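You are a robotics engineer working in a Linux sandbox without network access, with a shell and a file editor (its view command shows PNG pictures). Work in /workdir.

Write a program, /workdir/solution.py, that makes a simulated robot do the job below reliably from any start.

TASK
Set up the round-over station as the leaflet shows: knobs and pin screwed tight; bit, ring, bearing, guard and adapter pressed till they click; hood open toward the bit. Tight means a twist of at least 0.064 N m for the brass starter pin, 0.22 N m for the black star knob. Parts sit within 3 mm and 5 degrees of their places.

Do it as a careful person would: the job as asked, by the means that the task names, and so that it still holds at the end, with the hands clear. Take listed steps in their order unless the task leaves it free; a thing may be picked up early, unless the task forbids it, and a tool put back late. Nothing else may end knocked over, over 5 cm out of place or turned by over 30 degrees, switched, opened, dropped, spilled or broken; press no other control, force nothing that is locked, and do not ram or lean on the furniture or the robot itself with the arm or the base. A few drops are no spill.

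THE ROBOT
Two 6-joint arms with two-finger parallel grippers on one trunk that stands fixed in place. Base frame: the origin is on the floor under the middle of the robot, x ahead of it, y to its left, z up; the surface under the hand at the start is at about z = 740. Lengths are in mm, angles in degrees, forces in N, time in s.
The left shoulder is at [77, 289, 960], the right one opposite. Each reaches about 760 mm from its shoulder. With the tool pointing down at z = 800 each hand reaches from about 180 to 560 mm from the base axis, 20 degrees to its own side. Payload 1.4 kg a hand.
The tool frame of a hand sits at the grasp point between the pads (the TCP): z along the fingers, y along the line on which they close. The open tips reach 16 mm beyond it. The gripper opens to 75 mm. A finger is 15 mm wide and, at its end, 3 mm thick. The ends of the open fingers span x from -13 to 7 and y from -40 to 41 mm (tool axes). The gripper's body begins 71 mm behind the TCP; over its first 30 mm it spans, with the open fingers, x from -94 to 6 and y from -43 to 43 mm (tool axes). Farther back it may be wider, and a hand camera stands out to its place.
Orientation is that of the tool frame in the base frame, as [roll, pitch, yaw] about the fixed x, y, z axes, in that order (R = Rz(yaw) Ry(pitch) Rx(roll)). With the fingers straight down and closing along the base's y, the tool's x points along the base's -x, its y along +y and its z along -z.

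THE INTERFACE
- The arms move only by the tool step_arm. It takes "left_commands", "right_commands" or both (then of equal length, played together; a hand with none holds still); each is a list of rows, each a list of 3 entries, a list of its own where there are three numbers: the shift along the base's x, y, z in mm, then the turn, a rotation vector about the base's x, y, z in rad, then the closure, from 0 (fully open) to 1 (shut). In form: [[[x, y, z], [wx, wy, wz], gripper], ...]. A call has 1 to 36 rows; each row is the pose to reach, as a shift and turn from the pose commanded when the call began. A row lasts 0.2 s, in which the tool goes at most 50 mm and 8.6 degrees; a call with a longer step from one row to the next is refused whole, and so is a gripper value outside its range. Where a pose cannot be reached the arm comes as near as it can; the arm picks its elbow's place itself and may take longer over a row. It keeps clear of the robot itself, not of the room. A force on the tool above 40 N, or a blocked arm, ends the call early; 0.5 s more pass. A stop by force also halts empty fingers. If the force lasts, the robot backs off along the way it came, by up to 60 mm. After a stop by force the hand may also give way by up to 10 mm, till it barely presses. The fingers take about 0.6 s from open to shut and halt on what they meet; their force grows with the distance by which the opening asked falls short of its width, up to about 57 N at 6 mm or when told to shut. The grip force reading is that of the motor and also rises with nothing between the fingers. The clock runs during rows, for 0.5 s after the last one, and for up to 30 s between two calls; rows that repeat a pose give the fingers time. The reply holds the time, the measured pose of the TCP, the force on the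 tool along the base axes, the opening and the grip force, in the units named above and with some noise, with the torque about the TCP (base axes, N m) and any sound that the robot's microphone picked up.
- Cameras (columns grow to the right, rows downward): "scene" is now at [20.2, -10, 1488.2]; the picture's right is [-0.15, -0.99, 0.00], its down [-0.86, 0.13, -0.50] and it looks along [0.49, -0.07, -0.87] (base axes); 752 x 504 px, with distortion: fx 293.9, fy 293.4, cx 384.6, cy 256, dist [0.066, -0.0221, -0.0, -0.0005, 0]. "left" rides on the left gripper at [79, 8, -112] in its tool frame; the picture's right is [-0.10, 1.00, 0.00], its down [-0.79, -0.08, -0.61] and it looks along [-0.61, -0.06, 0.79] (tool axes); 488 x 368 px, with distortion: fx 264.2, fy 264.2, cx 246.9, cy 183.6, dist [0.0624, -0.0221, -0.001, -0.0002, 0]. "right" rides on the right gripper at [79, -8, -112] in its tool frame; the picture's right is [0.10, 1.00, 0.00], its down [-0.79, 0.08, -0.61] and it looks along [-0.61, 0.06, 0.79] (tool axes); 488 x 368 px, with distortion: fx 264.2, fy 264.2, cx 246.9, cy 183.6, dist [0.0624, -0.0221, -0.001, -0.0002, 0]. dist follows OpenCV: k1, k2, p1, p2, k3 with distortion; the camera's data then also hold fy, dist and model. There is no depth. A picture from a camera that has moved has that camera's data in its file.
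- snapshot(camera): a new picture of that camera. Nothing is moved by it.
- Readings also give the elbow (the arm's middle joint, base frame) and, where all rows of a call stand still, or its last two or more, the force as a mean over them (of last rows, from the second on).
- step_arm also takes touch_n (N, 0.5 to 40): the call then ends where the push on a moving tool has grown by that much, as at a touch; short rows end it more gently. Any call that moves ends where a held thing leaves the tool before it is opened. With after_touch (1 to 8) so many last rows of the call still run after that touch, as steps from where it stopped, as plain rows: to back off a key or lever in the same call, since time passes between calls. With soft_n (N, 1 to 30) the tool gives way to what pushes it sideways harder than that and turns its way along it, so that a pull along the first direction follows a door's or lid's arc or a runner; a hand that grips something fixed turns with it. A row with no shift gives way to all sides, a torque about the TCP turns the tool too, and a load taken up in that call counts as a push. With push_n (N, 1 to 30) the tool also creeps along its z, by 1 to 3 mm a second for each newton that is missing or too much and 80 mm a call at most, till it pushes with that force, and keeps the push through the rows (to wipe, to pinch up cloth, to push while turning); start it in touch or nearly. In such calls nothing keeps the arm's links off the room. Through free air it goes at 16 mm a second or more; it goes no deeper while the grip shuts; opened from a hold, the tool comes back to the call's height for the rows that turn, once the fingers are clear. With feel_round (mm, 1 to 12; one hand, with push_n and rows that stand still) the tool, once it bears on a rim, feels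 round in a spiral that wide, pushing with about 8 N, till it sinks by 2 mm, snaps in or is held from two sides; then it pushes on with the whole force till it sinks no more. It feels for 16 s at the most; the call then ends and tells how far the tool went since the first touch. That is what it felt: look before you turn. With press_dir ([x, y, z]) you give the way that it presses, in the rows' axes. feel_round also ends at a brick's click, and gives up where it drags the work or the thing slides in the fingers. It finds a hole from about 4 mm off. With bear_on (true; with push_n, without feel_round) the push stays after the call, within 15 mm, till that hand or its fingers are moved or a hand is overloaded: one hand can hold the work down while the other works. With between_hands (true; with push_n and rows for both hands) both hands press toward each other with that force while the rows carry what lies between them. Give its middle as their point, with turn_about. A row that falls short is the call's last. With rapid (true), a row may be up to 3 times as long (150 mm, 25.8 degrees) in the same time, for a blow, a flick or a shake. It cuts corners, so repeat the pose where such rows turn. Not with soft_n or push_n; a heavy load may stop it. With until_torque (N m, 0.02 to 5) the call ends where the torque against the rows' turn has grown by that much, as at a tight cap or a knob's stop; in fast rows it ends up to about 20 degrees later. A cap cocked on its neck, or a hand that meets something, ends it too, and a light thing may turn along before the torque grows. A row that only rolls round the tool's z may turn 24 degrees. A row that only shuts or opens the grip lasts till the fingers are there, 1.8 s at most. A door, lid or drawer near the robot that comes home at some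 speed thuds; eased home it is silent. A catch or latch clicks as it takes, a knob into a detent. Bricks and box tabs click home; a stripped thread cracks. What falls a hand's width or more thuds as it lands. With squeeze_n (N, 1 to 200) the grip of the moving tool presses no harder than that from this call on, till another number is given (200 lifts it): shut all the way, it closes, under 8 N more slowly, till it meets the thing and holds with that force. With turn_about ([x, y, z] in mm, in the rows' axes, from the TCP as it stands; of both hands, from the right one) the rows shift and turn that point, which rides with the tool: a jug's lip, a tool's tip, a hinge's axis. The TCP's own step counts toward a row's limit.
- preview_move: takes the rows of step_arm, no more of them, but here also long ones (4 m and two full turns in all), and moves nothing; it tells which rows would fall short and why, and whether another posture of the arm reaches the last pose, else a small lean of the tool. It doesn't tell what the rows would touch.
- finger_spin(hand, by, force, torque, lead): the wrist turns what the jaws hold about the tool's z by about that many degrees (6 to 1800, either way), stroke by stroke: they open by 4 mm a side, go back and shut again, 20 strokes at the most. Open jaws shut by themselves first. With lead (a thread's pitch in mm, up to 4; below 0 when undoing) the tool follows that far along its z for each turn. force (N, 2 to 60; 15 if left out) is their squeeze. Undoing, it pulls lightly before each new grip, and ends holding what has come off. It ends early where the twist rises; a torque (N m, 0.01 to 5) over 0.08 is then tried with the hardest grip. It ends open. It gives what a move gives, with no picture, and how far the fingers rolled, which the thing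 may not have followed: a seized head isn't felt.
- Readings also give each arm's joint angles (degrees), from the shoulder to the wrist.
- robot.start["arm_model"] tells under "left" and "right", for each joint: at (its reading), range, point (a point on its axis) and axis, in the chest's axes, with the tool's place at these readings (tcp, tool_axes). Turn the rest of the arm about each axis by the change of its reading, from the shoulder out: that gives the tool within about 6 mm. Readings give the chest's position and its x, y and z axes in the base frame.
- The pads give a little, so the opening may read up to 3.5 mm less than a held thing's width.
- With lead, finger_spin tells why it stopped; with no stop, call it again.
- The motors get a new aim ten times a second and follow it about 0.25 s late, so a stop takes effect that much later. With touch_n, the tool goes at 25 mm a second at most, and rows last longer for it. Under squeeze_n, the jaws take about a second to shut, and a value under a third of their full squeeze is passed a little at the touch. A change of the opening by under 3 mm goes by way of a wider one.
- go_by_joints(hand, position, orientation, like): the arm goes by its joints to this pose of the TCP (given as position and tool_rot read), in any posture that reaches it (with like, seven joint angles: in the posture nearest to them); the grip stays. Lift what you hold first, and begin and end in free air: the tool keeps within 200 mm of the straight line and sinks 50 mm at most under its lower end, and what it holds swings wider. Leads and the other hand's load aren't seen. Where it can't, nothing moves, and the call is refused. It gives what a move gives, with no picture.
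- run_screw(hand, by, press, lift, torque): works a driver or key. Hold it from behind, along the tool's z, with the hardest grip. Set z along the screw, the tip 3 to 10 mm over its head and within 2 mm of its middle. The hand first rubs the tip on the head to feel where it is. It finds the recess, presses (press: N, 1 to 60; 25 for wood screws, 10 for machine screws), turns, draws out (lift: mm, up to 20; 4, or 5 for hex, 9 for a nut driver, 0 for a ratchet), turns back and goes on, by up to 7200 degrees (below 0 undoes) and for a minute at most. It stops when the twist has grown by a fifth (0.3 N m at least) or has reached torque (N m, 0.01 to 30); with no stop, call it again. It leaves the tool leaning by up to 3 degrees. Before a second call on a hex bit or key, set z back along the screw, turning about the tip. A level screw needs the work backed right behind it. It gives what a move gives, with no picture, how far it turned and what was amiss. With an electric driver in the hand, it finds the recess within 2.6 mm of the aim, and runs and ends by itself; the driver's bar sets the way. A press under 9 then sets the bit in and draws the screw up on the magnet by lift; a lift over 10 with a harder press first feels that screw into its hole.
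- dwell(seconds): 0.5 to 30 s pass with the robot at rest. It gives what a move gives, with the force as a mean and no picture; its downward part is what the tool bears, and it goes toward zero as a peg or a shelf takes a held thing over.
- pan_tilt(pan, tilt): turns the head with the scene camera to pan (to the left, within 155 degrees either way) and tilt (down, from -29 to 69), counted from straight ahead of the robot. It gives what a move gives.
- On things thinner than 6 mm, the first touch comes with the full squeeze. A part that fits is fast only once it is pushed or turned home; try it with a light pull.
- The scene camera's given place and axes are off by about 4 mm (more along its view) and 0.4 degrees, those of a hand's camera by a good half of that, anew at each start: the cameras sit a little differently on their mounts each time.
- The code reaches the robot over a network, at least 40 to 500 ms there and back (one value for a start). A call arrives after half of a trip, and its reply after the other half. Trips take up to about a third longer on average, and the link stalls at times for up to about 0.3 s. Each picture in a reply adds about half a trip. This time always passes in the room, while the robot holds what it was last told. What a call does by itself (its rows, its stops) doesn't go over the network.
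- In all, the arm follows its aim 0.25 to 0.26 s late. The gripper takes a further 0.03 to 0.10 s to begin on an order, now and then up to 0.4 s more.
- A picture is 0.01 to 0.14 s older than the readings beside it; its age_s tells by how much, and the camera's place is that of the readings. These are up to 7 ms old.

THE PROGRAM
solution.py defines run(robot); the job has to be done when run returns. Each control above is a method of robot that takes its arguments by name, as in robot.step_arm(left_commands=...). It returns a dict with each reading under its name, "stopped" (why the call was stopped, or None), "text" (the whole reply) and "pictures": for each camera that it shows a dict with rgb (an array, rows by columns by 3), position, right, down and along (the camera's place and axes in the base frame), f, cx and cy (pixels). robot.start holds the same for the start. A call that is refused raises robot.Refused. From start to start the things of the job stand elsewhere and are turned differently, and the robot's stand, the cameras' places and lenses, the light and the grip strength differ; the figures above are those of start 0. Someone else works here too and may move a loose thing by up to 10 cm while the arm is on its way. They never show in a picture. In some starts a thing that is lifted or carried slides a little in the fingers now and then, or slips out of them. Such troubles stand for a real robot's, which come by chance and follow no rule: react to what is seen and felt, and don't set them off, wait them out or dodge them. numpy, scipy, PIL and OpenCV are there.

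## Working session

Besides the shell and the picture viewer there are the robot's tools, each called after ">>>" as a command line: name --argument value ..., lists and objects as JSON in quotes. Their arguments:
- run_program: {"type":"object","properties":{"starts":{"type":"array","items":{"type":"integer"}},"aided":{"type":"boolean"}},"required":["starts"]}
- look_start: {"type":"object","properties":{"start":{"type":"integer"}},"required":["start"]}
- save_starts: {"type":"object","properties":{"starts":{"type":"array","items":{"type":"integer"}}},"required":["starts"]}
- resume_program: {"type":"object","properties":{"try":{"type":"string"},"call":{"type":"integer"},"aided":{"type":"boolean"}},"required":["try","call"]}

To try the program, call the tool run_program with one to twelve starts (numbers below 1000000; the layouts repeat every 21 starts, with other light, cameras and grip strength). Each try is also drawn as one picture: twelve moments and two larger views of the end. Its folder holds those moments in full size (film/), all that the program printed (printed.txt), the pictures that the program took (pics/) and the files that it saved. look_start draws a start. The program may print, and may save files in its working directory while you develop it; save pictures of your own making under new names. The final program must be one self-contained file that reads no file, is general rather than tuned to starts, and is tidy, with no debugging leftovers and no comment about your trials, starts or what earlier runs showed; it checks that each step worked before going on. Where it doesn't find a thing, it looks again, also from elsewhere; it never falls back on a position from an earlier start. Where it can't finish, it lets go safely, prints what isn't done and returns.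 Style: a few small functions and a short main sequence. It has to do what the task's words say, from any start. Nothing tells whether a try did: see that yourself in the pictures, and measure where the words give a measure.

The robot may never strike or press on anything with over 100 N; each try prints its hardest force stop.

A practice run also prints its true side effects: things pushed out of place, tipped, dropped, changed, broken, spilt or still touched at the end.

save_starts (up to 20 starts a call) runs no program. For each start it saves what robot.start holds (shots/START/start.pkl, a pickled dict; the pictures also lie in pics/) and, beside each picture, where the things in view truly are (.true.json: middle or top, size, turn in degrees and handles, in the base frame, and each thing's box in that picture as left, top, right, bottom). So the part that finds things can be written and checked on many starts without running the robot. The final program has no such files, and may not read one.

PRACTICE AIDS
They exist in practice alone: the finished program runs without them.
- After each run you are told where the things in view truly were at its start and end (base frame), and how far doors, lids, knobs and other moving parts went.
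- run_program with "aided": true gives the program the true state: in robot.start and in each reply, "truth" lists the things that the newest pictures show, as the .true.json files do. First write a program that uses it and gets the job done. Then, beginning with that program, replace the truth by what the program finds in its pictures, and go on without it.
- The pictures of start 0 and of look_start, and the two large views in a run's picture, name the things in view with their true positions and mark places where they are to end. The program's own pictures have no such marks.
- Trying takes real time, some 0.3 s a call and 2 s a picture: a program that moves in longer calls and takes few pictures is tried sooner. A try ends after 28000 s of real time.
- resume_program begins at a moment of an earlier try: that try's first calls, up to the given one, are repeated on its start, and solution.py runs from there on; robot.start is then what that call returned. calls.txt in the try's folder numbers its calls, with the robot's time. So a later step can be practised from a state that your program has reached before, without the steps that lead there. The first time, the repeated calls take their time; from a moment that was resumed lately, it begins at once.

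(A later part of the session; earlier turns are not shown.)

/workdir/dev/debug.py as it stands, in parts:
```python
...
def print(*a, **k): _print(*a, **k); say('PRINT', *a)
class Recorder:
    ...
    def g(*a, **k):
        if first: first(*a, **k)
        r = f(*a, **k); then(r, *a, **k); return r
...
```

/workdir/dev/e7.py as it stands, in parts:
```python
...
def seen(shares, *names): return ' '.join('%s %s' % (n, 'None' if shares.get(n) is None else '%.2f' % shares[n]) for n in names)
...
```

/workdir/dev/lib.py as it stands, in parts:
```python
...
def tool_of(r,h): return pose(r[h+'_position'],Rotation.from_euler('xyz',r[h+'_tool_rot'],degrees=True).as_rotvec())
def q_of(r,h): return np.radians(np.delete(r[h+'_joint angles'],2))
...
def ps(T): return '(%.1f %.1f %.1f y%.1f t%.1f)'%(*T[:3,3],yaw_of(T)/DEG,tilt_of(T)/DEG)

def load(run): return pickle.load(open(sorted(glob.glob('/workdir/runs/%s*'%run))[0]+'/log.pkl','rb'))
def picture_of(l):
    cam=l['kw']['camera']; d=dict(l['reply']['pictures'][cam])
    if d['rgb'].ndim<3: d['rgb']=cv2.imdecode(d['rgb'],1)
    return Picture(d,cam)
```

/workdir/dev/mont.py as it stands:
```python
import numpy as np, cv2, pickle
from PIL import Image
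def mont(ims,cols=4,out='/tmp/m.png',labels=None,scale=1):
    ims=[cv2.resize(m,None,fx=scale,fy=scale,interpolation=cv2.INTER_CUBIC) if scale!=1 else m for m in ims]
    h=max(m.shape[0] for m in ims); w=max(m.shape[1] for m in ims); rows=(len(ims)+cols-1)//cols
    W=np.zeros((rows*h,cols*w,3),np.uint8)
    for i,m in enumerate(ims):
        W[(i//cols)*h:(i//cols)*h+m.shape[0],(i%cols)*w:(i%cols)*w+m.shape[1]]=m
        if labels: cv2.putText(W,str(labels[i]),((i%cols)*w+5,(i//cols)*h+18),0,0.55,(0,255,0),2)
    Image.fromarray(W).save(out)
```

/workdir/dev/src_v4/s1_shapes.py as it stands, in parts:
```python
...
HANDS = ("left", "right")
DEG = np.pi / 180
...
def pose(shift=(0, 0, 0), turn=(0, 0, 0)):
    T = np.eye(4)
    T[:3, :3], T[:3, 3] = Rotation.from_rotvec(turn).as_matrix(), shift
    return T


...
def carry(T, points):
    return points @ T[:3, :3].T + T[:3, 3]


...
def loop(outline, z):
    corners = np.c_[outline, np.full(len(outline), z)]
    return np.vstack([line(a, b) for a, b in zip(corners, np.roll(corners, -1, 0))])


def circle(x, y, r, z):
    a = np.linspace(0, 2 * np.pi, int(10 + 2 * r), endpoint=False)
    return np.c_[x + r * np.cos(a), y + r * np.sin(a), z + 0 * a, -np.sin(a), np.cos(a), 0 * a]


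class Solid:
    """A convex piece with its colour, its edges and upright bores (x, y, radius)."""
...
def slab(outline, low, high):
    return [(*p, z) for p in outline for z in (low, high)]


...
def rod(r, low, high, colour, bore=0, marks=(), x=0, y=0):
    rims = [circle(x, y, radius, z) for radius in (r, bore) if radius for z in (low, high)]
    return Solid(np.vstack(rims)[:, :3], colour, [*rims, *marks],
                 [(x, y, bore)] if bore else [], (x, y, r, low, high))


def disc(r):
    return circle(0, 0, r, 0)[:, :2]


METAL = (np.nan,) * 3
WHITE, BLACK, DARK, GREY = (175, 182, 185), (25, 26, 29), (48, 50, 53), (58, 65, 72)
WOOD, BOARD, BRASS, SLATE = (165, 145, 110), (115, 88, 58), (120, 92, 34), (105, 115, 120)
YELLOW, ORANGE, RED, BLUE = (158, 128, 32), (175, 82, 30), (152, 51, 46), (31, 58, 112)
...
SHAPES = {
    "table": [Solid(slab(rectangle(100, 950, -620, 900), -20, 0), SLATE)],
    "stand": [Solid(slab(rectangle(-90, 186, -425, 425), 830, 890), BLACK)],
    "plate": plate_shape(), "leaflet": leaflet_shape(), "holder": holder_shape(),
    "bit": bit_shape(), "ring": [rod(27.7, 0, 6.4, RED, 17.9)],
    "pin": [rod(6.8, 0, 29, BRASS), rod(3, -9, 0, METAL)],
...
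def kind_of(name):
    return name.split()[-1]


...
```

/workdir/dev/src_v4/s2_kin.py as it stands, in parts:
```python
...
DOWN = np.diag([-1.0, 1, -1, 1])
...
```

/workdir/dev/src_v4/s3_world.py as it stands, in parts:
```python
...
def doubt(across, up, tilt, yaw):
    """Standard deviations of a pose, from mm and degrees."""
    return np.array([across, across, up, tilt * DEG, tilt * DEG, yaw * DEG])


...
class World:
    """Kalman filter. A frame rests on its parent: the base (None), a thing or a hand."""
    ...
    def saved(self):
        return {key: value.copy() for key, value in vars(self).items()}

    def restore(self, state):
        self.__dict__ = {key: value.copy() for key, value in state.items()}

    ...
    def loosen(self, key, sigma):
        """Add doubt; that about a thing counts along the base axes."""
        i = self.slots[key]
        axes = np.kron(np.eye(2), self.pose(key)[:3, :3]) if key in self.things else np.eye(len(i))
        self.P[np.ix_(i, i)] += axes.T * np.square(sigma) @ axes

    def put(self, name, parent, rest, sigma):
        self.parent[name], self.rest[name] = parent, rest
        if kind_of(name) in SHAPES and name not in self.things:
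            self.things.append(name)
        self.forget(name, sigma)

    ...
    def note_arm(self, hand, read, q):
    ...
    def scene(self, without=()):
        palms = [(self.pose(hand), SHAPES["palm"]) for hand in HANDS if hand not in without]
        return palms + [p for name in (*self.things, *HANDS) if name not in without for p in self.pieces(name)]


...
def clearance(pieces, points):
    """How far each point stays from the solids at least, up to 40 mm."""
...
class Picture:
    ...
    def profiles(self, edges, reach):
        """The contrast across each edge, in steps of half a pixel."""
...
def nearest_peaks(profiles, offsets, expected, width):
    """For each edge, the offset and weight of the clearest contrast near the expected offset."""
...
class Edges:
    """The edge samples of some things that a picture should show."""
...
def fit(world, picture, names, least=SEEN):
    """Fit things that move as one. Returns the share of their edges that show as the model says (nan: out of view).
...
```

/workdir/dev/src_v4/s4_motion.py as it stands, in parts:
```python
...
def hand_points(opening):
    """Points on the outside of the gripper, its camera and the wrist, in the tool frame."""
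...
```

View /tmp/m.png

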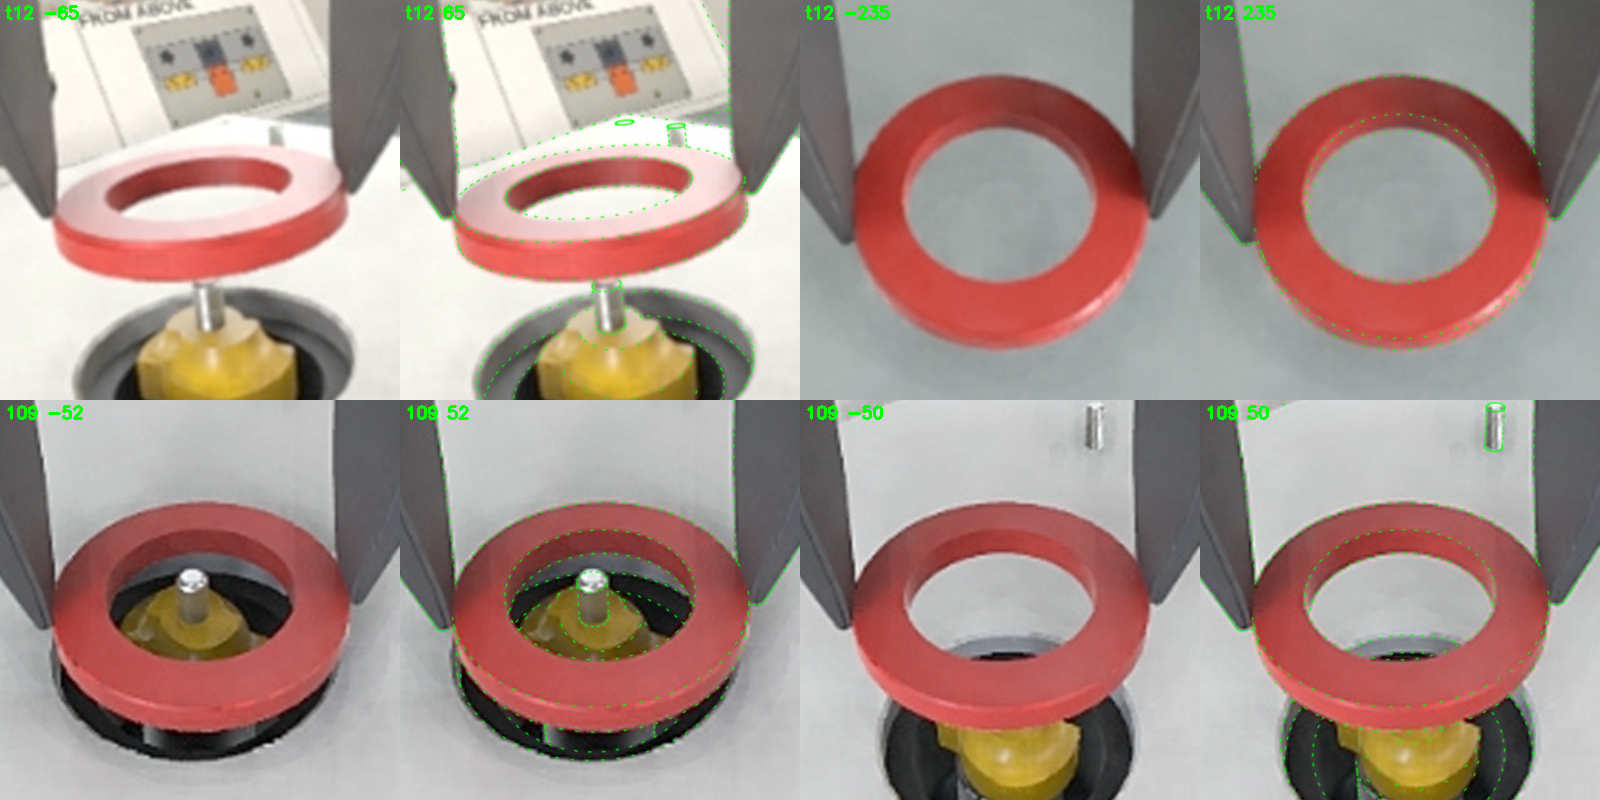

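```bash
cd /workdir/dev; cat > mkset.py <<'E'
# collect looks per kind into small pickles
from lib import *
import collections
S=collections.defaultdict(list)
for run in sorted(glob.glob('/workdir/runs/023*')+glob.glob('/workdir/runs/022*')):
    L=pickle.load(open(run+'/log.pkl','rb')); seen=collections.Counter()
    for l in L:
        if 'shares' not in l: continue
        for n,s in l['shares'].items():
            if n in('plate','holder') or not s>.4: continue
            par=l['world']['parent'][n]; key=(kind_of(n),par in HANDS); seen[key]+=1
            if seen[key]>(5 if par in HANDS else 4): continue
            t=[t for t in l['reply'].get('truth') or [] if kind_of(n) in t['name'].split()[-1]]
            S[kind_of(n)].append(dict(run=run[14:],name=n,held=par in HANDS,tilt=t[0]['tilt'] if t else None,l=l))
for k,v in S.items(): pickle.dump(v,open('/tmp/set_%s.pkl'%k,'wb')); print(k,len(v))
E
python3 mkset.py
cat > cal.py <<'E'
from lib import *
def soft(w,pic,name):
    e=Edges(w,pic,[name],w.scene())
    if len(e.points)<12: return 0,0
    p,o=pic.profiles(e,4); f,wt=nearest_peaks(p,o,np.zeros(len(p)),1)
    return np.mean((wt>0)*np.exp(-.5*(f/.6)**2)),np.mean((wt>0)&(abs(f)<1))
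def prep(kind,n,pick=lambda s:True,seed=0):
    S=[s for s in pickle.load(open('/tmp/set_%s.pkl'%kind,'rb')) if pick(s)]
    S=[S[i] for i in np.random.default_rng(seed).permutation(len(S))[:n]]
    for s in S:
        s['pic']=picture_of(s['l']); w=World(); vars(w).update(s['l']['world']); w.P=w.P.astype(float)
        w.loosen(s['name'],doubt(1,1,1.5,1.5) if s['held'] else doubt(.4,.15,.3,1)); s['state']=w.saved()
    return S
def score(S,keep=False):
    out=[]; w=World()
    for s in S:
        w.restore(s['state']); fit(w,s['pic'],[s['name']],0); out.append(soft(w,s['pic'],s['name']))
        if keep: s['state']['x']=w.x.copy()
    return np.array(out)
def optimise(kind,build,p,S,steps=(.4,.2,.1),fixed=()):
    def f(p): SHAPES[kind]=build(**p); return score(S)[:,0].mean()
    print('old',score(S).mean(0).round(3).tolist()); best=f(p); print('start %.3f'%best,flush=True)
    for d in steps:
        for k in p:
            if k in fixed: continue
            for sgn in (1,-1):
                moved_=False
                while True:
                    q=dict(p); q[k]=round(p[k]+sgn*d,2); v=f(q)
                    if v<=best+.0005: break
                    p,best,moved_=q,v,True
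                if moved_: break
        SHAPES[kind]=build(**p); print(d,score(S).mean(0).round(3).tolist(),p,flush=True)
    return p
def cone(r0,r1,low,high,colour,bore=0,barrel=True):
    rims=[circle(0,0,r0,low),circle(0,0,r1,high)]+[circle(0,0,bore,z) for z in (low,high) if bore]
    return Solid(np.vstack(rims)[:,:3],colour,rims,[(0,0,bore)] if bore else [],(0,0,max(r0,r1),low,high))
E
cat > c_pin.py <<'E'
from cal import *
S=prep('pin',60)
optimise('pin',lambda r,rt,z0,z1,rs,zs:[cone(r,rt,z0,z1,BRASS),rod(rs,zs,z0,BRASS)],dict(r=6.8,rt=6.6,z0=.2,z1=29.6,rs=2.4,zs=-7.4),S)
E
cat > c_ring.py <<'E'
from cal import *
S=prep('ring',50,lambda s:s['tilt'] is not None and s['tilt']<30 and s['run'][:3]=='023')
def ring(r,z1,rl,zl,b,b0,b1):
    rims=[circle(0,0,r,z1),circle(0,0,rl,zl),circle(0,0,b,b0),circle(0,0,b,b1)]
    return [Solid(np.vstack(rims+[circle(0,0,r,1.2)])[:,:3],RED,rims,[(0,0,b)],(0,0,r,1.2,z1))]
optimise('ring',ring,dict(r=27.7,z1=6.6,rl=27.,zl=0.2,b=17.9,b0=0,b1=6.6),S)
E
(time python3 c_pin.py) > /tmp/cp.txt 2>&1 & (time python3 c_ring.py) > /tmp/cr.txt 2>&1; wait; cat /tmp/cp.txt /tmp/cr.txt
```

```text
bit 133
ring 136
bearing 122
pin 142
fence 138
knob 144
hood 98
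featherboard 126
guard 106
adapter 79
old [0.668, 0.771]
start 0.698
0.4 [0.71, 0.813] {'r': 6.8, 'rt': 6.2, 'z0': -0.2, 'z1': 29.6, 'rs': 2.4, 'zs': -7.4}
0.2 [0.713, 0.813] {'r': 6.8, 'rt': 6.2, 'z0': -0.2, 'z1': 29.6, 'rs': 2.6, 'zs': -7.2}
0.1 [0.713, 0.813] {'r': 6.8, 'rt': 6.2, 'z0': -0.2, 'z1': 29.6, 'rs': 2.6, 'zs': -7.2}

real	2m9.866s
user	2m7.461s
sys	0m1.489s
old [0.69, 0.796]
start 0.709
0.4 [0.729, 0.825] {'r': 27.7, 'z1': 6.2, 'rl': 26.2, 'zl': 0.2, 'b': 17.9, 'b0': 0, 'b1': 6.6}
0.2 [0.741, 0.822] {'r': 27.9, 'z1': 6.0, 'rl': 26.2, 'zl': 0.2, 'b': 17.9, 'b0': 0, 'b1': 6.6}
0.1 [0.741, 0.822] {'r': 27.9, 'z1': 6.0, 'rl': 26.2, 'zl': 0.2, 'b': 17.9, 'b0': 0, 'b1': 6.6}

real	3m10.308s
user	3m7.487s
sys	0m1.166s
```

```bash
cd /workdir/dev; cat > c_ring2.py <<'E'
from cal import *
def ring(r,z1,rl,zl,b,b0,b1):
    rims=[circle(0,0,r,z1),circle(0,0,rl,zl),circle(0,0,b,b0),circle(0,0,b,b1)]
    return [Solid(np.vstack(rims+[circle(0,0,r,1.2)])[:,:3],RED,rims,[(0,0,b)],(0,0,r,1.2,z1))]
SHAPES['ring']=ring(**{'r': 27.9, 'z1': 6.0, 'rl': 26.2, 'zl': 0.2, 'b': 17.9, 'b0': 0, 'b1': 6.6})
FLIP=pose((0,0,6.6),(np.pi,0,0)); import collections; R=collections.defaultdict(list)
for run in sorted(glob.glob('/workdir/runs/02[23]*')):
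    L=pickle.load(open(run+'/log.pkl','rb')); k=0
    for l in L:
        if 'world' not in l or l['kw'].get('camera')=='scene' or l['n']>330: continue
        t=[t for t in l['reply'].get('truth') or [] if 'ring' in t['name'].split()]
        if not t or 'ring' not in l.get('shares',{}) and l['world']['parent']['ring'] is not None: continue
        w=World(); vars(w).update(l['world']); w.P=w.P.astype(float); T=w.pose('ring'); par=w.parent['ring']
        if T[2,3]<0 or par=='plate': continue
        k+=1
        if k>9: break
        pic=picture_of(l); st=w.saved(); out=[]
        if T[2,2]<0: T=T@FLIP
        for F in (np.eye(4),FLIP):
            w.restore(st); w.put('ring',par,inv(w.pose(par))@T@F,doubt(1.5,1.5,2,2)); s=fit(w,pic,['ring'],0); out.append((s,soft(w,pic,'ring')[0]))
        d=np.subtract(*out); eye=carry(inv(T),w.pose(pic.frame)[:3,3])
        R[run[14:],t[0]['tilt']>90].append('%s%d/%d:%+.0f,%+.0f'%('h' if par in HANDS else '',norm(eye),np.arccos(eye[2]/norm(eye))/DEG,*100*d))
for k,v in R.items(): print(k,' '.join(v))
E
python3 c_ring2.py
```

```text
('022_start0', False) 197/30:+30,+30 169/36:+32,+35 h151/41:+21,+20 h151/41:+25,+30 h151/41:+26,+36 h151/41:+30,+34 h151/41:+31,+33 h151/41:+32,+34
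('022_start1', False) 183/40:+14,+20 162/48:+22,+28 h148/55:+29,+29 h148/55:+17,+21 h148/55:+31,+28 h148/55:+28,+27
('022_start12', False) 192/33:+18,+22 166/39:+15,+20 h148/46:+31,+27
('022_start12', True) 307/39:+7,+4 220/36:+13,+13 186/58:+1,+3 164/62:+4,+3 h148/69:+1,+3 h148/69:-1,-4
('022_start2', False) 188/44:+25,+23 166/53:+29,+32 h155/60:+20,+17 251/45:+19,+22 200/2:+7,+7 186/46:+26,+31 166/53:+28,+31 h154/60:+16,+26 h155/60:+11,+18
('022_start5', False) 193/35:+28,+28 164/40:+15,+20 h150/46:+37,+28 h150/46:+22,+29 h150/46:+34,+38 h151/46:+27,+31 h151/46:+31,+33 h151/46:+25,+29 h151/46:+29,+34
('022_start7', False) 186/45:+17,+25 164/53:+16,+26 h152/60:+19,+22
('022_start7', True) 278/40:-3,-2 233/43:-1,-5 193/47:-9,-27 170/50:+3,+6 281/40:-3,-2 232/43:-1,-0
('023_start108', False) 193/34:+26,+29 166/39:+20,+30 h149/46:+22,+22 h149/46:+27,+33 h149/46:+27,+32 h149/46:+29,+31 h149/46:+31,+34 h150/46:+25,+27 h150/46:+30,+34
('023_start109', False) 189/33:+23,+29 163/40:+43,+38 h147/45:+27,+25 h148/45:+18,+35 h148/45:+31,+38 h148/45:+17,+25
('023_start111', False) 185/45:+25,+30 165/52:+36,+31 h153/59:+11,+17 h153/59:+21,+25 h153/59:+24,+25 h153/59:+12,+15
('023_start113', False) 195/34:+32,+27 167/40:+34,+35 h151/46:+22,+21 h151/46:+27,+36 h151/46:+27,+35 h151/46:+15,+22
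('023_start114', False) 196/33:+33,+31 171/39:+30,+37 h154/45:+23,+22 h154/45:+18,+22 h154/45:+22,+34 h154/45:+16,+25
('023_start115', False) 194/32:+18,+24 170/37:+21,+27 h154/43:+33,+26 h154/43:+24,+22 h154/43:+29,+29 h156/39:+12,+13
('023_start116', False) 197/34:+33,+33 171/40:+17,+27 h155/45:+21,+19 h155/45:+21,+32 h155/45:+22,+33 h155/45:+20,+28
('023_start119', False) 189/34:+25,+33 166/39:+23,+33 h150/45:+32,+26 h150/45:+22,+29 h150/45:+32,+31 h151/43:+27,+31
('023_start120', False) 183/46:+13,+19 162/53:+7,+16 h150/61:+32,+26 h151/60:+22,+21 h151/60:+20,+23 h151/60:+24,+22
('023_start122', False) 189/42:+10,+18 166/49:+12,+11 h154/55:+26,+26 h154/55:+12,+21 h154/55:+24,+29 h154/55:+14,+21 h154/55:+21,+27 h154/55:+14,+21
('023_start123', False) 185/35:+29,+30 168/41:+28,+37 h151/46:+22,+20 h151/46:+23,+32 h151/46:+31,+36 h151/46:+21,+31
('023_start124', False) 199/34:+27,+30 171/40:+26,+37 h155/45:+25,+25 h155/45:+19,+31 h155/45:+30,+38 h155/45:+20,+30
```

```bash
cd /workdir/dev; cat > c_ring3.py <<'E'
from cal import *
FLIP=pose((0,0,6.6),(np.pi,0,0)); D=[]
for run in ('022_start12','022_start7'):
    for l in load(run):
        t=[t for t in l['reply'].get('truth') or [] if 'ring' in t['name'].split()]
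        if not t or t[0]['tilt']<90 or 'ring' not in l.get('shares',{}): continue
        w=World(); vars(w).update(l['world']); w.P=w.P.astype(float); T=w.pose('ring'); par=w.parent['ring']
        if par=='plate': continue
        w.put('ring',par,inv(w.pose(par))@T@FLIP,doubt(1,1,1.5,1.5)); D.append(dict(name='ring',pic=picture_of(l),state=w.saved(),held=par in HANDS,n=l['n']))
print(len(D)); D=D[::2]
U=prep('ring',30,lambda s:s['tilt'] is not None and s['tilt']<30 and s['run'][:3]=='023' and s['held'])
def ring(r,z1,rl,zl,zc,b,b0,b1):
    rims=[circle(0,0,r,z1),circle(0,0,r,zc),circle(0,0,rl,zl),circle(0,0,b,b0),circle(0,0,b,b1)]
    return [Solid(np.vstack(rims)[:,:3],RED,rims,[(0,0,b)],(0,0,r,zc,z1))]
p=optimise('ring',ring,{'r': 27.9, 'z1': 6.0, 'rl': 26.4, 'zl': 0., 'zc':1.5,'b': 17.9, 'b0': 0, 'b1': 6.6},U+D,(.3,.15),('r',))
for nm,S in (('up',U),('down',D)):
    o=[]
    for s in S:
        w=World(); r=[]
        for F in (np.eye(4),FLIP):
            w.restore(s['state']); par=w.parent['ring']; w.put('ring',par,inv(w.pose(par))@w.pose('ring')@F,doubt(1.5,1.5,2,2)); r.append(fit(w,s['pic'],['ring'],0))
        o.append('%s%.0f/%+.0f'%('h'*s['held'],100*r[0],100*(r[0]-r[1])))
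    print(nm,' '.join(o))
E
cat > c_knob.py <<'E'
from cal import *
S=prep('knob',40)
def knob(r,z0,z1,z2,m,amp,ri,zb):
    a = np.linspace(0, 2 * np.pi, 40, endpoint=False)
    star = np.c_[np.cos(a), np.sin(a)] * (m + amp * np.cos(5 * a))[:, None]
    edges = [loop(star, z1), loop(star, z2), circle(0, 0, ri, z2)]
    lobes = [Solid(slab(np.roll(star, 3 - 8 * i, 0)[:7], z1, z2), DARK) for i in range(5)]
    return [rod(r, z0, z1, DARK), Solid(slab(disc(m-amp), z1, z2), DARK, edges), *lobes]
optimise('knob',knob,dict(r=8.7,z0=0,z1=42,z2=55.5,m=14.75,amp=2.55,ri=3.5,zb=0),S,(.4,.2),('zb',))
S=prep('bearing',40)
optimise('bearing',lambda r,z0,z1,r1,r2:[rod(r,z0,z1,METAL,r1),rod(r1,z0,z1,DARK,r2),rod(r2,z0,z1,METAL)],dict(r=9.5,z0=0,z1=7.4,r1=8.1,r2=5),S,(.4,.2))
E
(time python3 c_ring3.py) > /tmp/cp.txt 2>&1 & (time python3 c_knob.py) > /tmp/cr.txt 2>&1; wait; cat /tmp/cp.txt /tmp/cr.txt
```

```text
64
old [0.681, 0.788]
start 0.712
0.3 [0.728, 0.822] {'r': 27.9, 'z1': 6.0, 'rl': 26.7, 'zl': 0.0, 'zc': 1.5, 'b': 17.9, 'b0': 0, 'b1': 6.6}
0.15 [0.73, 0.825] {'r': 27.9, 'z1': 6.15, 'rl': 26.7, 'zl': 0.0, 'zc': 1.5, 'b': 17.9, 'b0': 0, 'b1': 6.6}
up h88/+13 h82/+11 h73/+2 h83/+12 h80/+11 h83/+8 h90/+19 h70/+9 h76/+2 h90/+9 h92/+18 h74/+11 h91/+10 h84/+11 h89/+19 h80/+9 h84/+11 h88/+10 h91/+12 h83/+15 h86/+13 h88/+11 h89/+12 h78/+8 h86/+14 h77/+18 h79/+3 h90/+15 h83/+3 h92/+15
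down 85/+4 h89/+16 h82/+18 h80/+11 h83/+21 h84/+18 h86/+22 h83/+19 h83/+20 h83/+15 h81/+17 h83/+20 h79/+15 h81/+19 78/-6 h85/+7 h74/+8 h78/+8 84/+1 h90/+5 h78/+8 94/+16 81/+4 h84/+8 h80/+6 h84/+4 h77/+8 h82/-1 h78/+11 h79/+1 h95/+0 h78/+4

real	4m26.721s
user	4m21.021s
sys	0m2.836s
old [0.755, 0.878]
start 0.755
0.4 [0.774, 0.897] {'r': 8.7, 'z0': 0, 'z1': 41.6, 'z2': 55.5, 'm': 14.75, 'amp': 2.55, 'ri': 3.5, 'zb': 0}
0.2 [0.779, 0.902] {'r': 8.7, 'z0': 0, 'z1': 41.4, 'z2': 55.5, 'm': 14.55, 'amp': 2.55, 'ri': 3.5, 'zb': 0}
old [0.658, 0.801]
start 0.658
0.4 [0.697, 0.856] {'r': 9.5, 'z0': 0, 'z1': 7.4, 'r1': 8.5, 'r2': 4.6}
0.2 [0.706, 0.856] {'r': 9.7, 'z0': 0.2, 'z1': 7.4, 'r1': 8.5, 'r2': 4.8}

real	3m26.564s
user	3m21.022s
sys	0m2.477s
```

```bash
cd /workdir/dev; python3 - <<'E'
from lib import *
L={l['n']:l for l in load('023_start115')}
for a,n in ((189,190),(196,197),(204,205),(212,213),(134,135),(145,147)):
    w=World(); vars(w).update(L[a]['world']); r=L[n]['reply']; w.note_arm('left',tool_of(r,'left'),q_of(r,'left'))
    P=carry(w.pose('left'),hand_points(30)); g=clearance(w.scene(['pin',*HANDS]),P); i=np.argsort(g)[:3]
    print(n,ps(w.pose('left')@DOWN),g[i],hand_points(30)[i].round().tolist(),P[i[0]].round(),q_of(r,'left')/DEG,r['left_wrist_force'],r['left_wrist_torque'])
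E
ls ../runs/023_start115/film
```

```text
190 (305.1 212.3 774.3 y-112.6 t47.2) [13.3 13.4 13.6] [[-94.0, 45.0, -71.0], [-94.0, 22.0, -71.0], [-94.0, 0.0, -71.0]] [303.  88. 753.] [ 50.6  46.5 118.9  39.9 128.6 -52.9] [-7.3, -5.8, 28.4] [-3.14, 0.79, -0.57]
197 (306.2 213.3 765.8 y-112.0 t41.7) [11.  11.  11.1] [[-4.0, 17.0, 16.0], [-4.0, 15.0, 16.0], [-6.0, 17.0, 14.0]] [325. 214. 751.] [ 48.7  44.  121.2  35.2 124.6 -56.7] [-3.1, -0.3, 13.6] [-1.53, 0.29, -0.24]
205 (307.3 213.3 768.2 y-112.0 t43.0) [13.7 13.7 13.7] [[-4.0, 17.0, 16.0], [-4.0, 15.0, 16.0], [-6.0, 17.0, 14.0]] [326. 214. 754.] [ 49.   44.5 120.8  35.9 125.8 -56. ] [-3.8, -1.1, 16.4] [-1.74, 0.41, -0.24]
213 (305.4 214.7 769.4 y-111.9 t43.8) [14.9 14.9 14.9] [[-12.0, 17.0, 8.0], [-12.0, 15.0, 8.0], [-10.0, 17.0, 10.0]] [320. 205. 755.] [ 49.3  44.7 120.8  36.6 126.2 -55.2] [-2.5, -2.6, 20.3] [-2.08, 0.52, -0.21]
135 (409.8 224.4 803.8 y-35.2 t7.6) [3.1 3.6 4.1] [[-34.0, 16.0, -18.0], [-30.0, 16.0, -13.0], [-34.0, 22.0, -18.0]] [449. 216. 817.] [ 16.   44.6  85.6  55.2  92.  -19.4] [-0.8, 2.0, 5.8] [-0.06, -0.16, 0.07]
147 (409.6 224.9 801.6 y-36.0 t5.7) [2.3 3.7 4.4] [[-34.0, 16.0, -18.0], [-30.0, 16.0, -13.0], [-34.0, 22.0, -18.0]] [448. 217. 816.] [ 15.9  42.9  88.6  51.9  91.7 -20.3] [1.8, 2.6, 5.0] [-0.08, -0.2, 0.1]
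00_0s.png
01_53s.png
02_79s.png
03_113s.png
04_144s.png
05_180s.png
06_212s.png
07_264s.png
08_329s.png
09_412s.png
10_484s.png
11_593s.png
```

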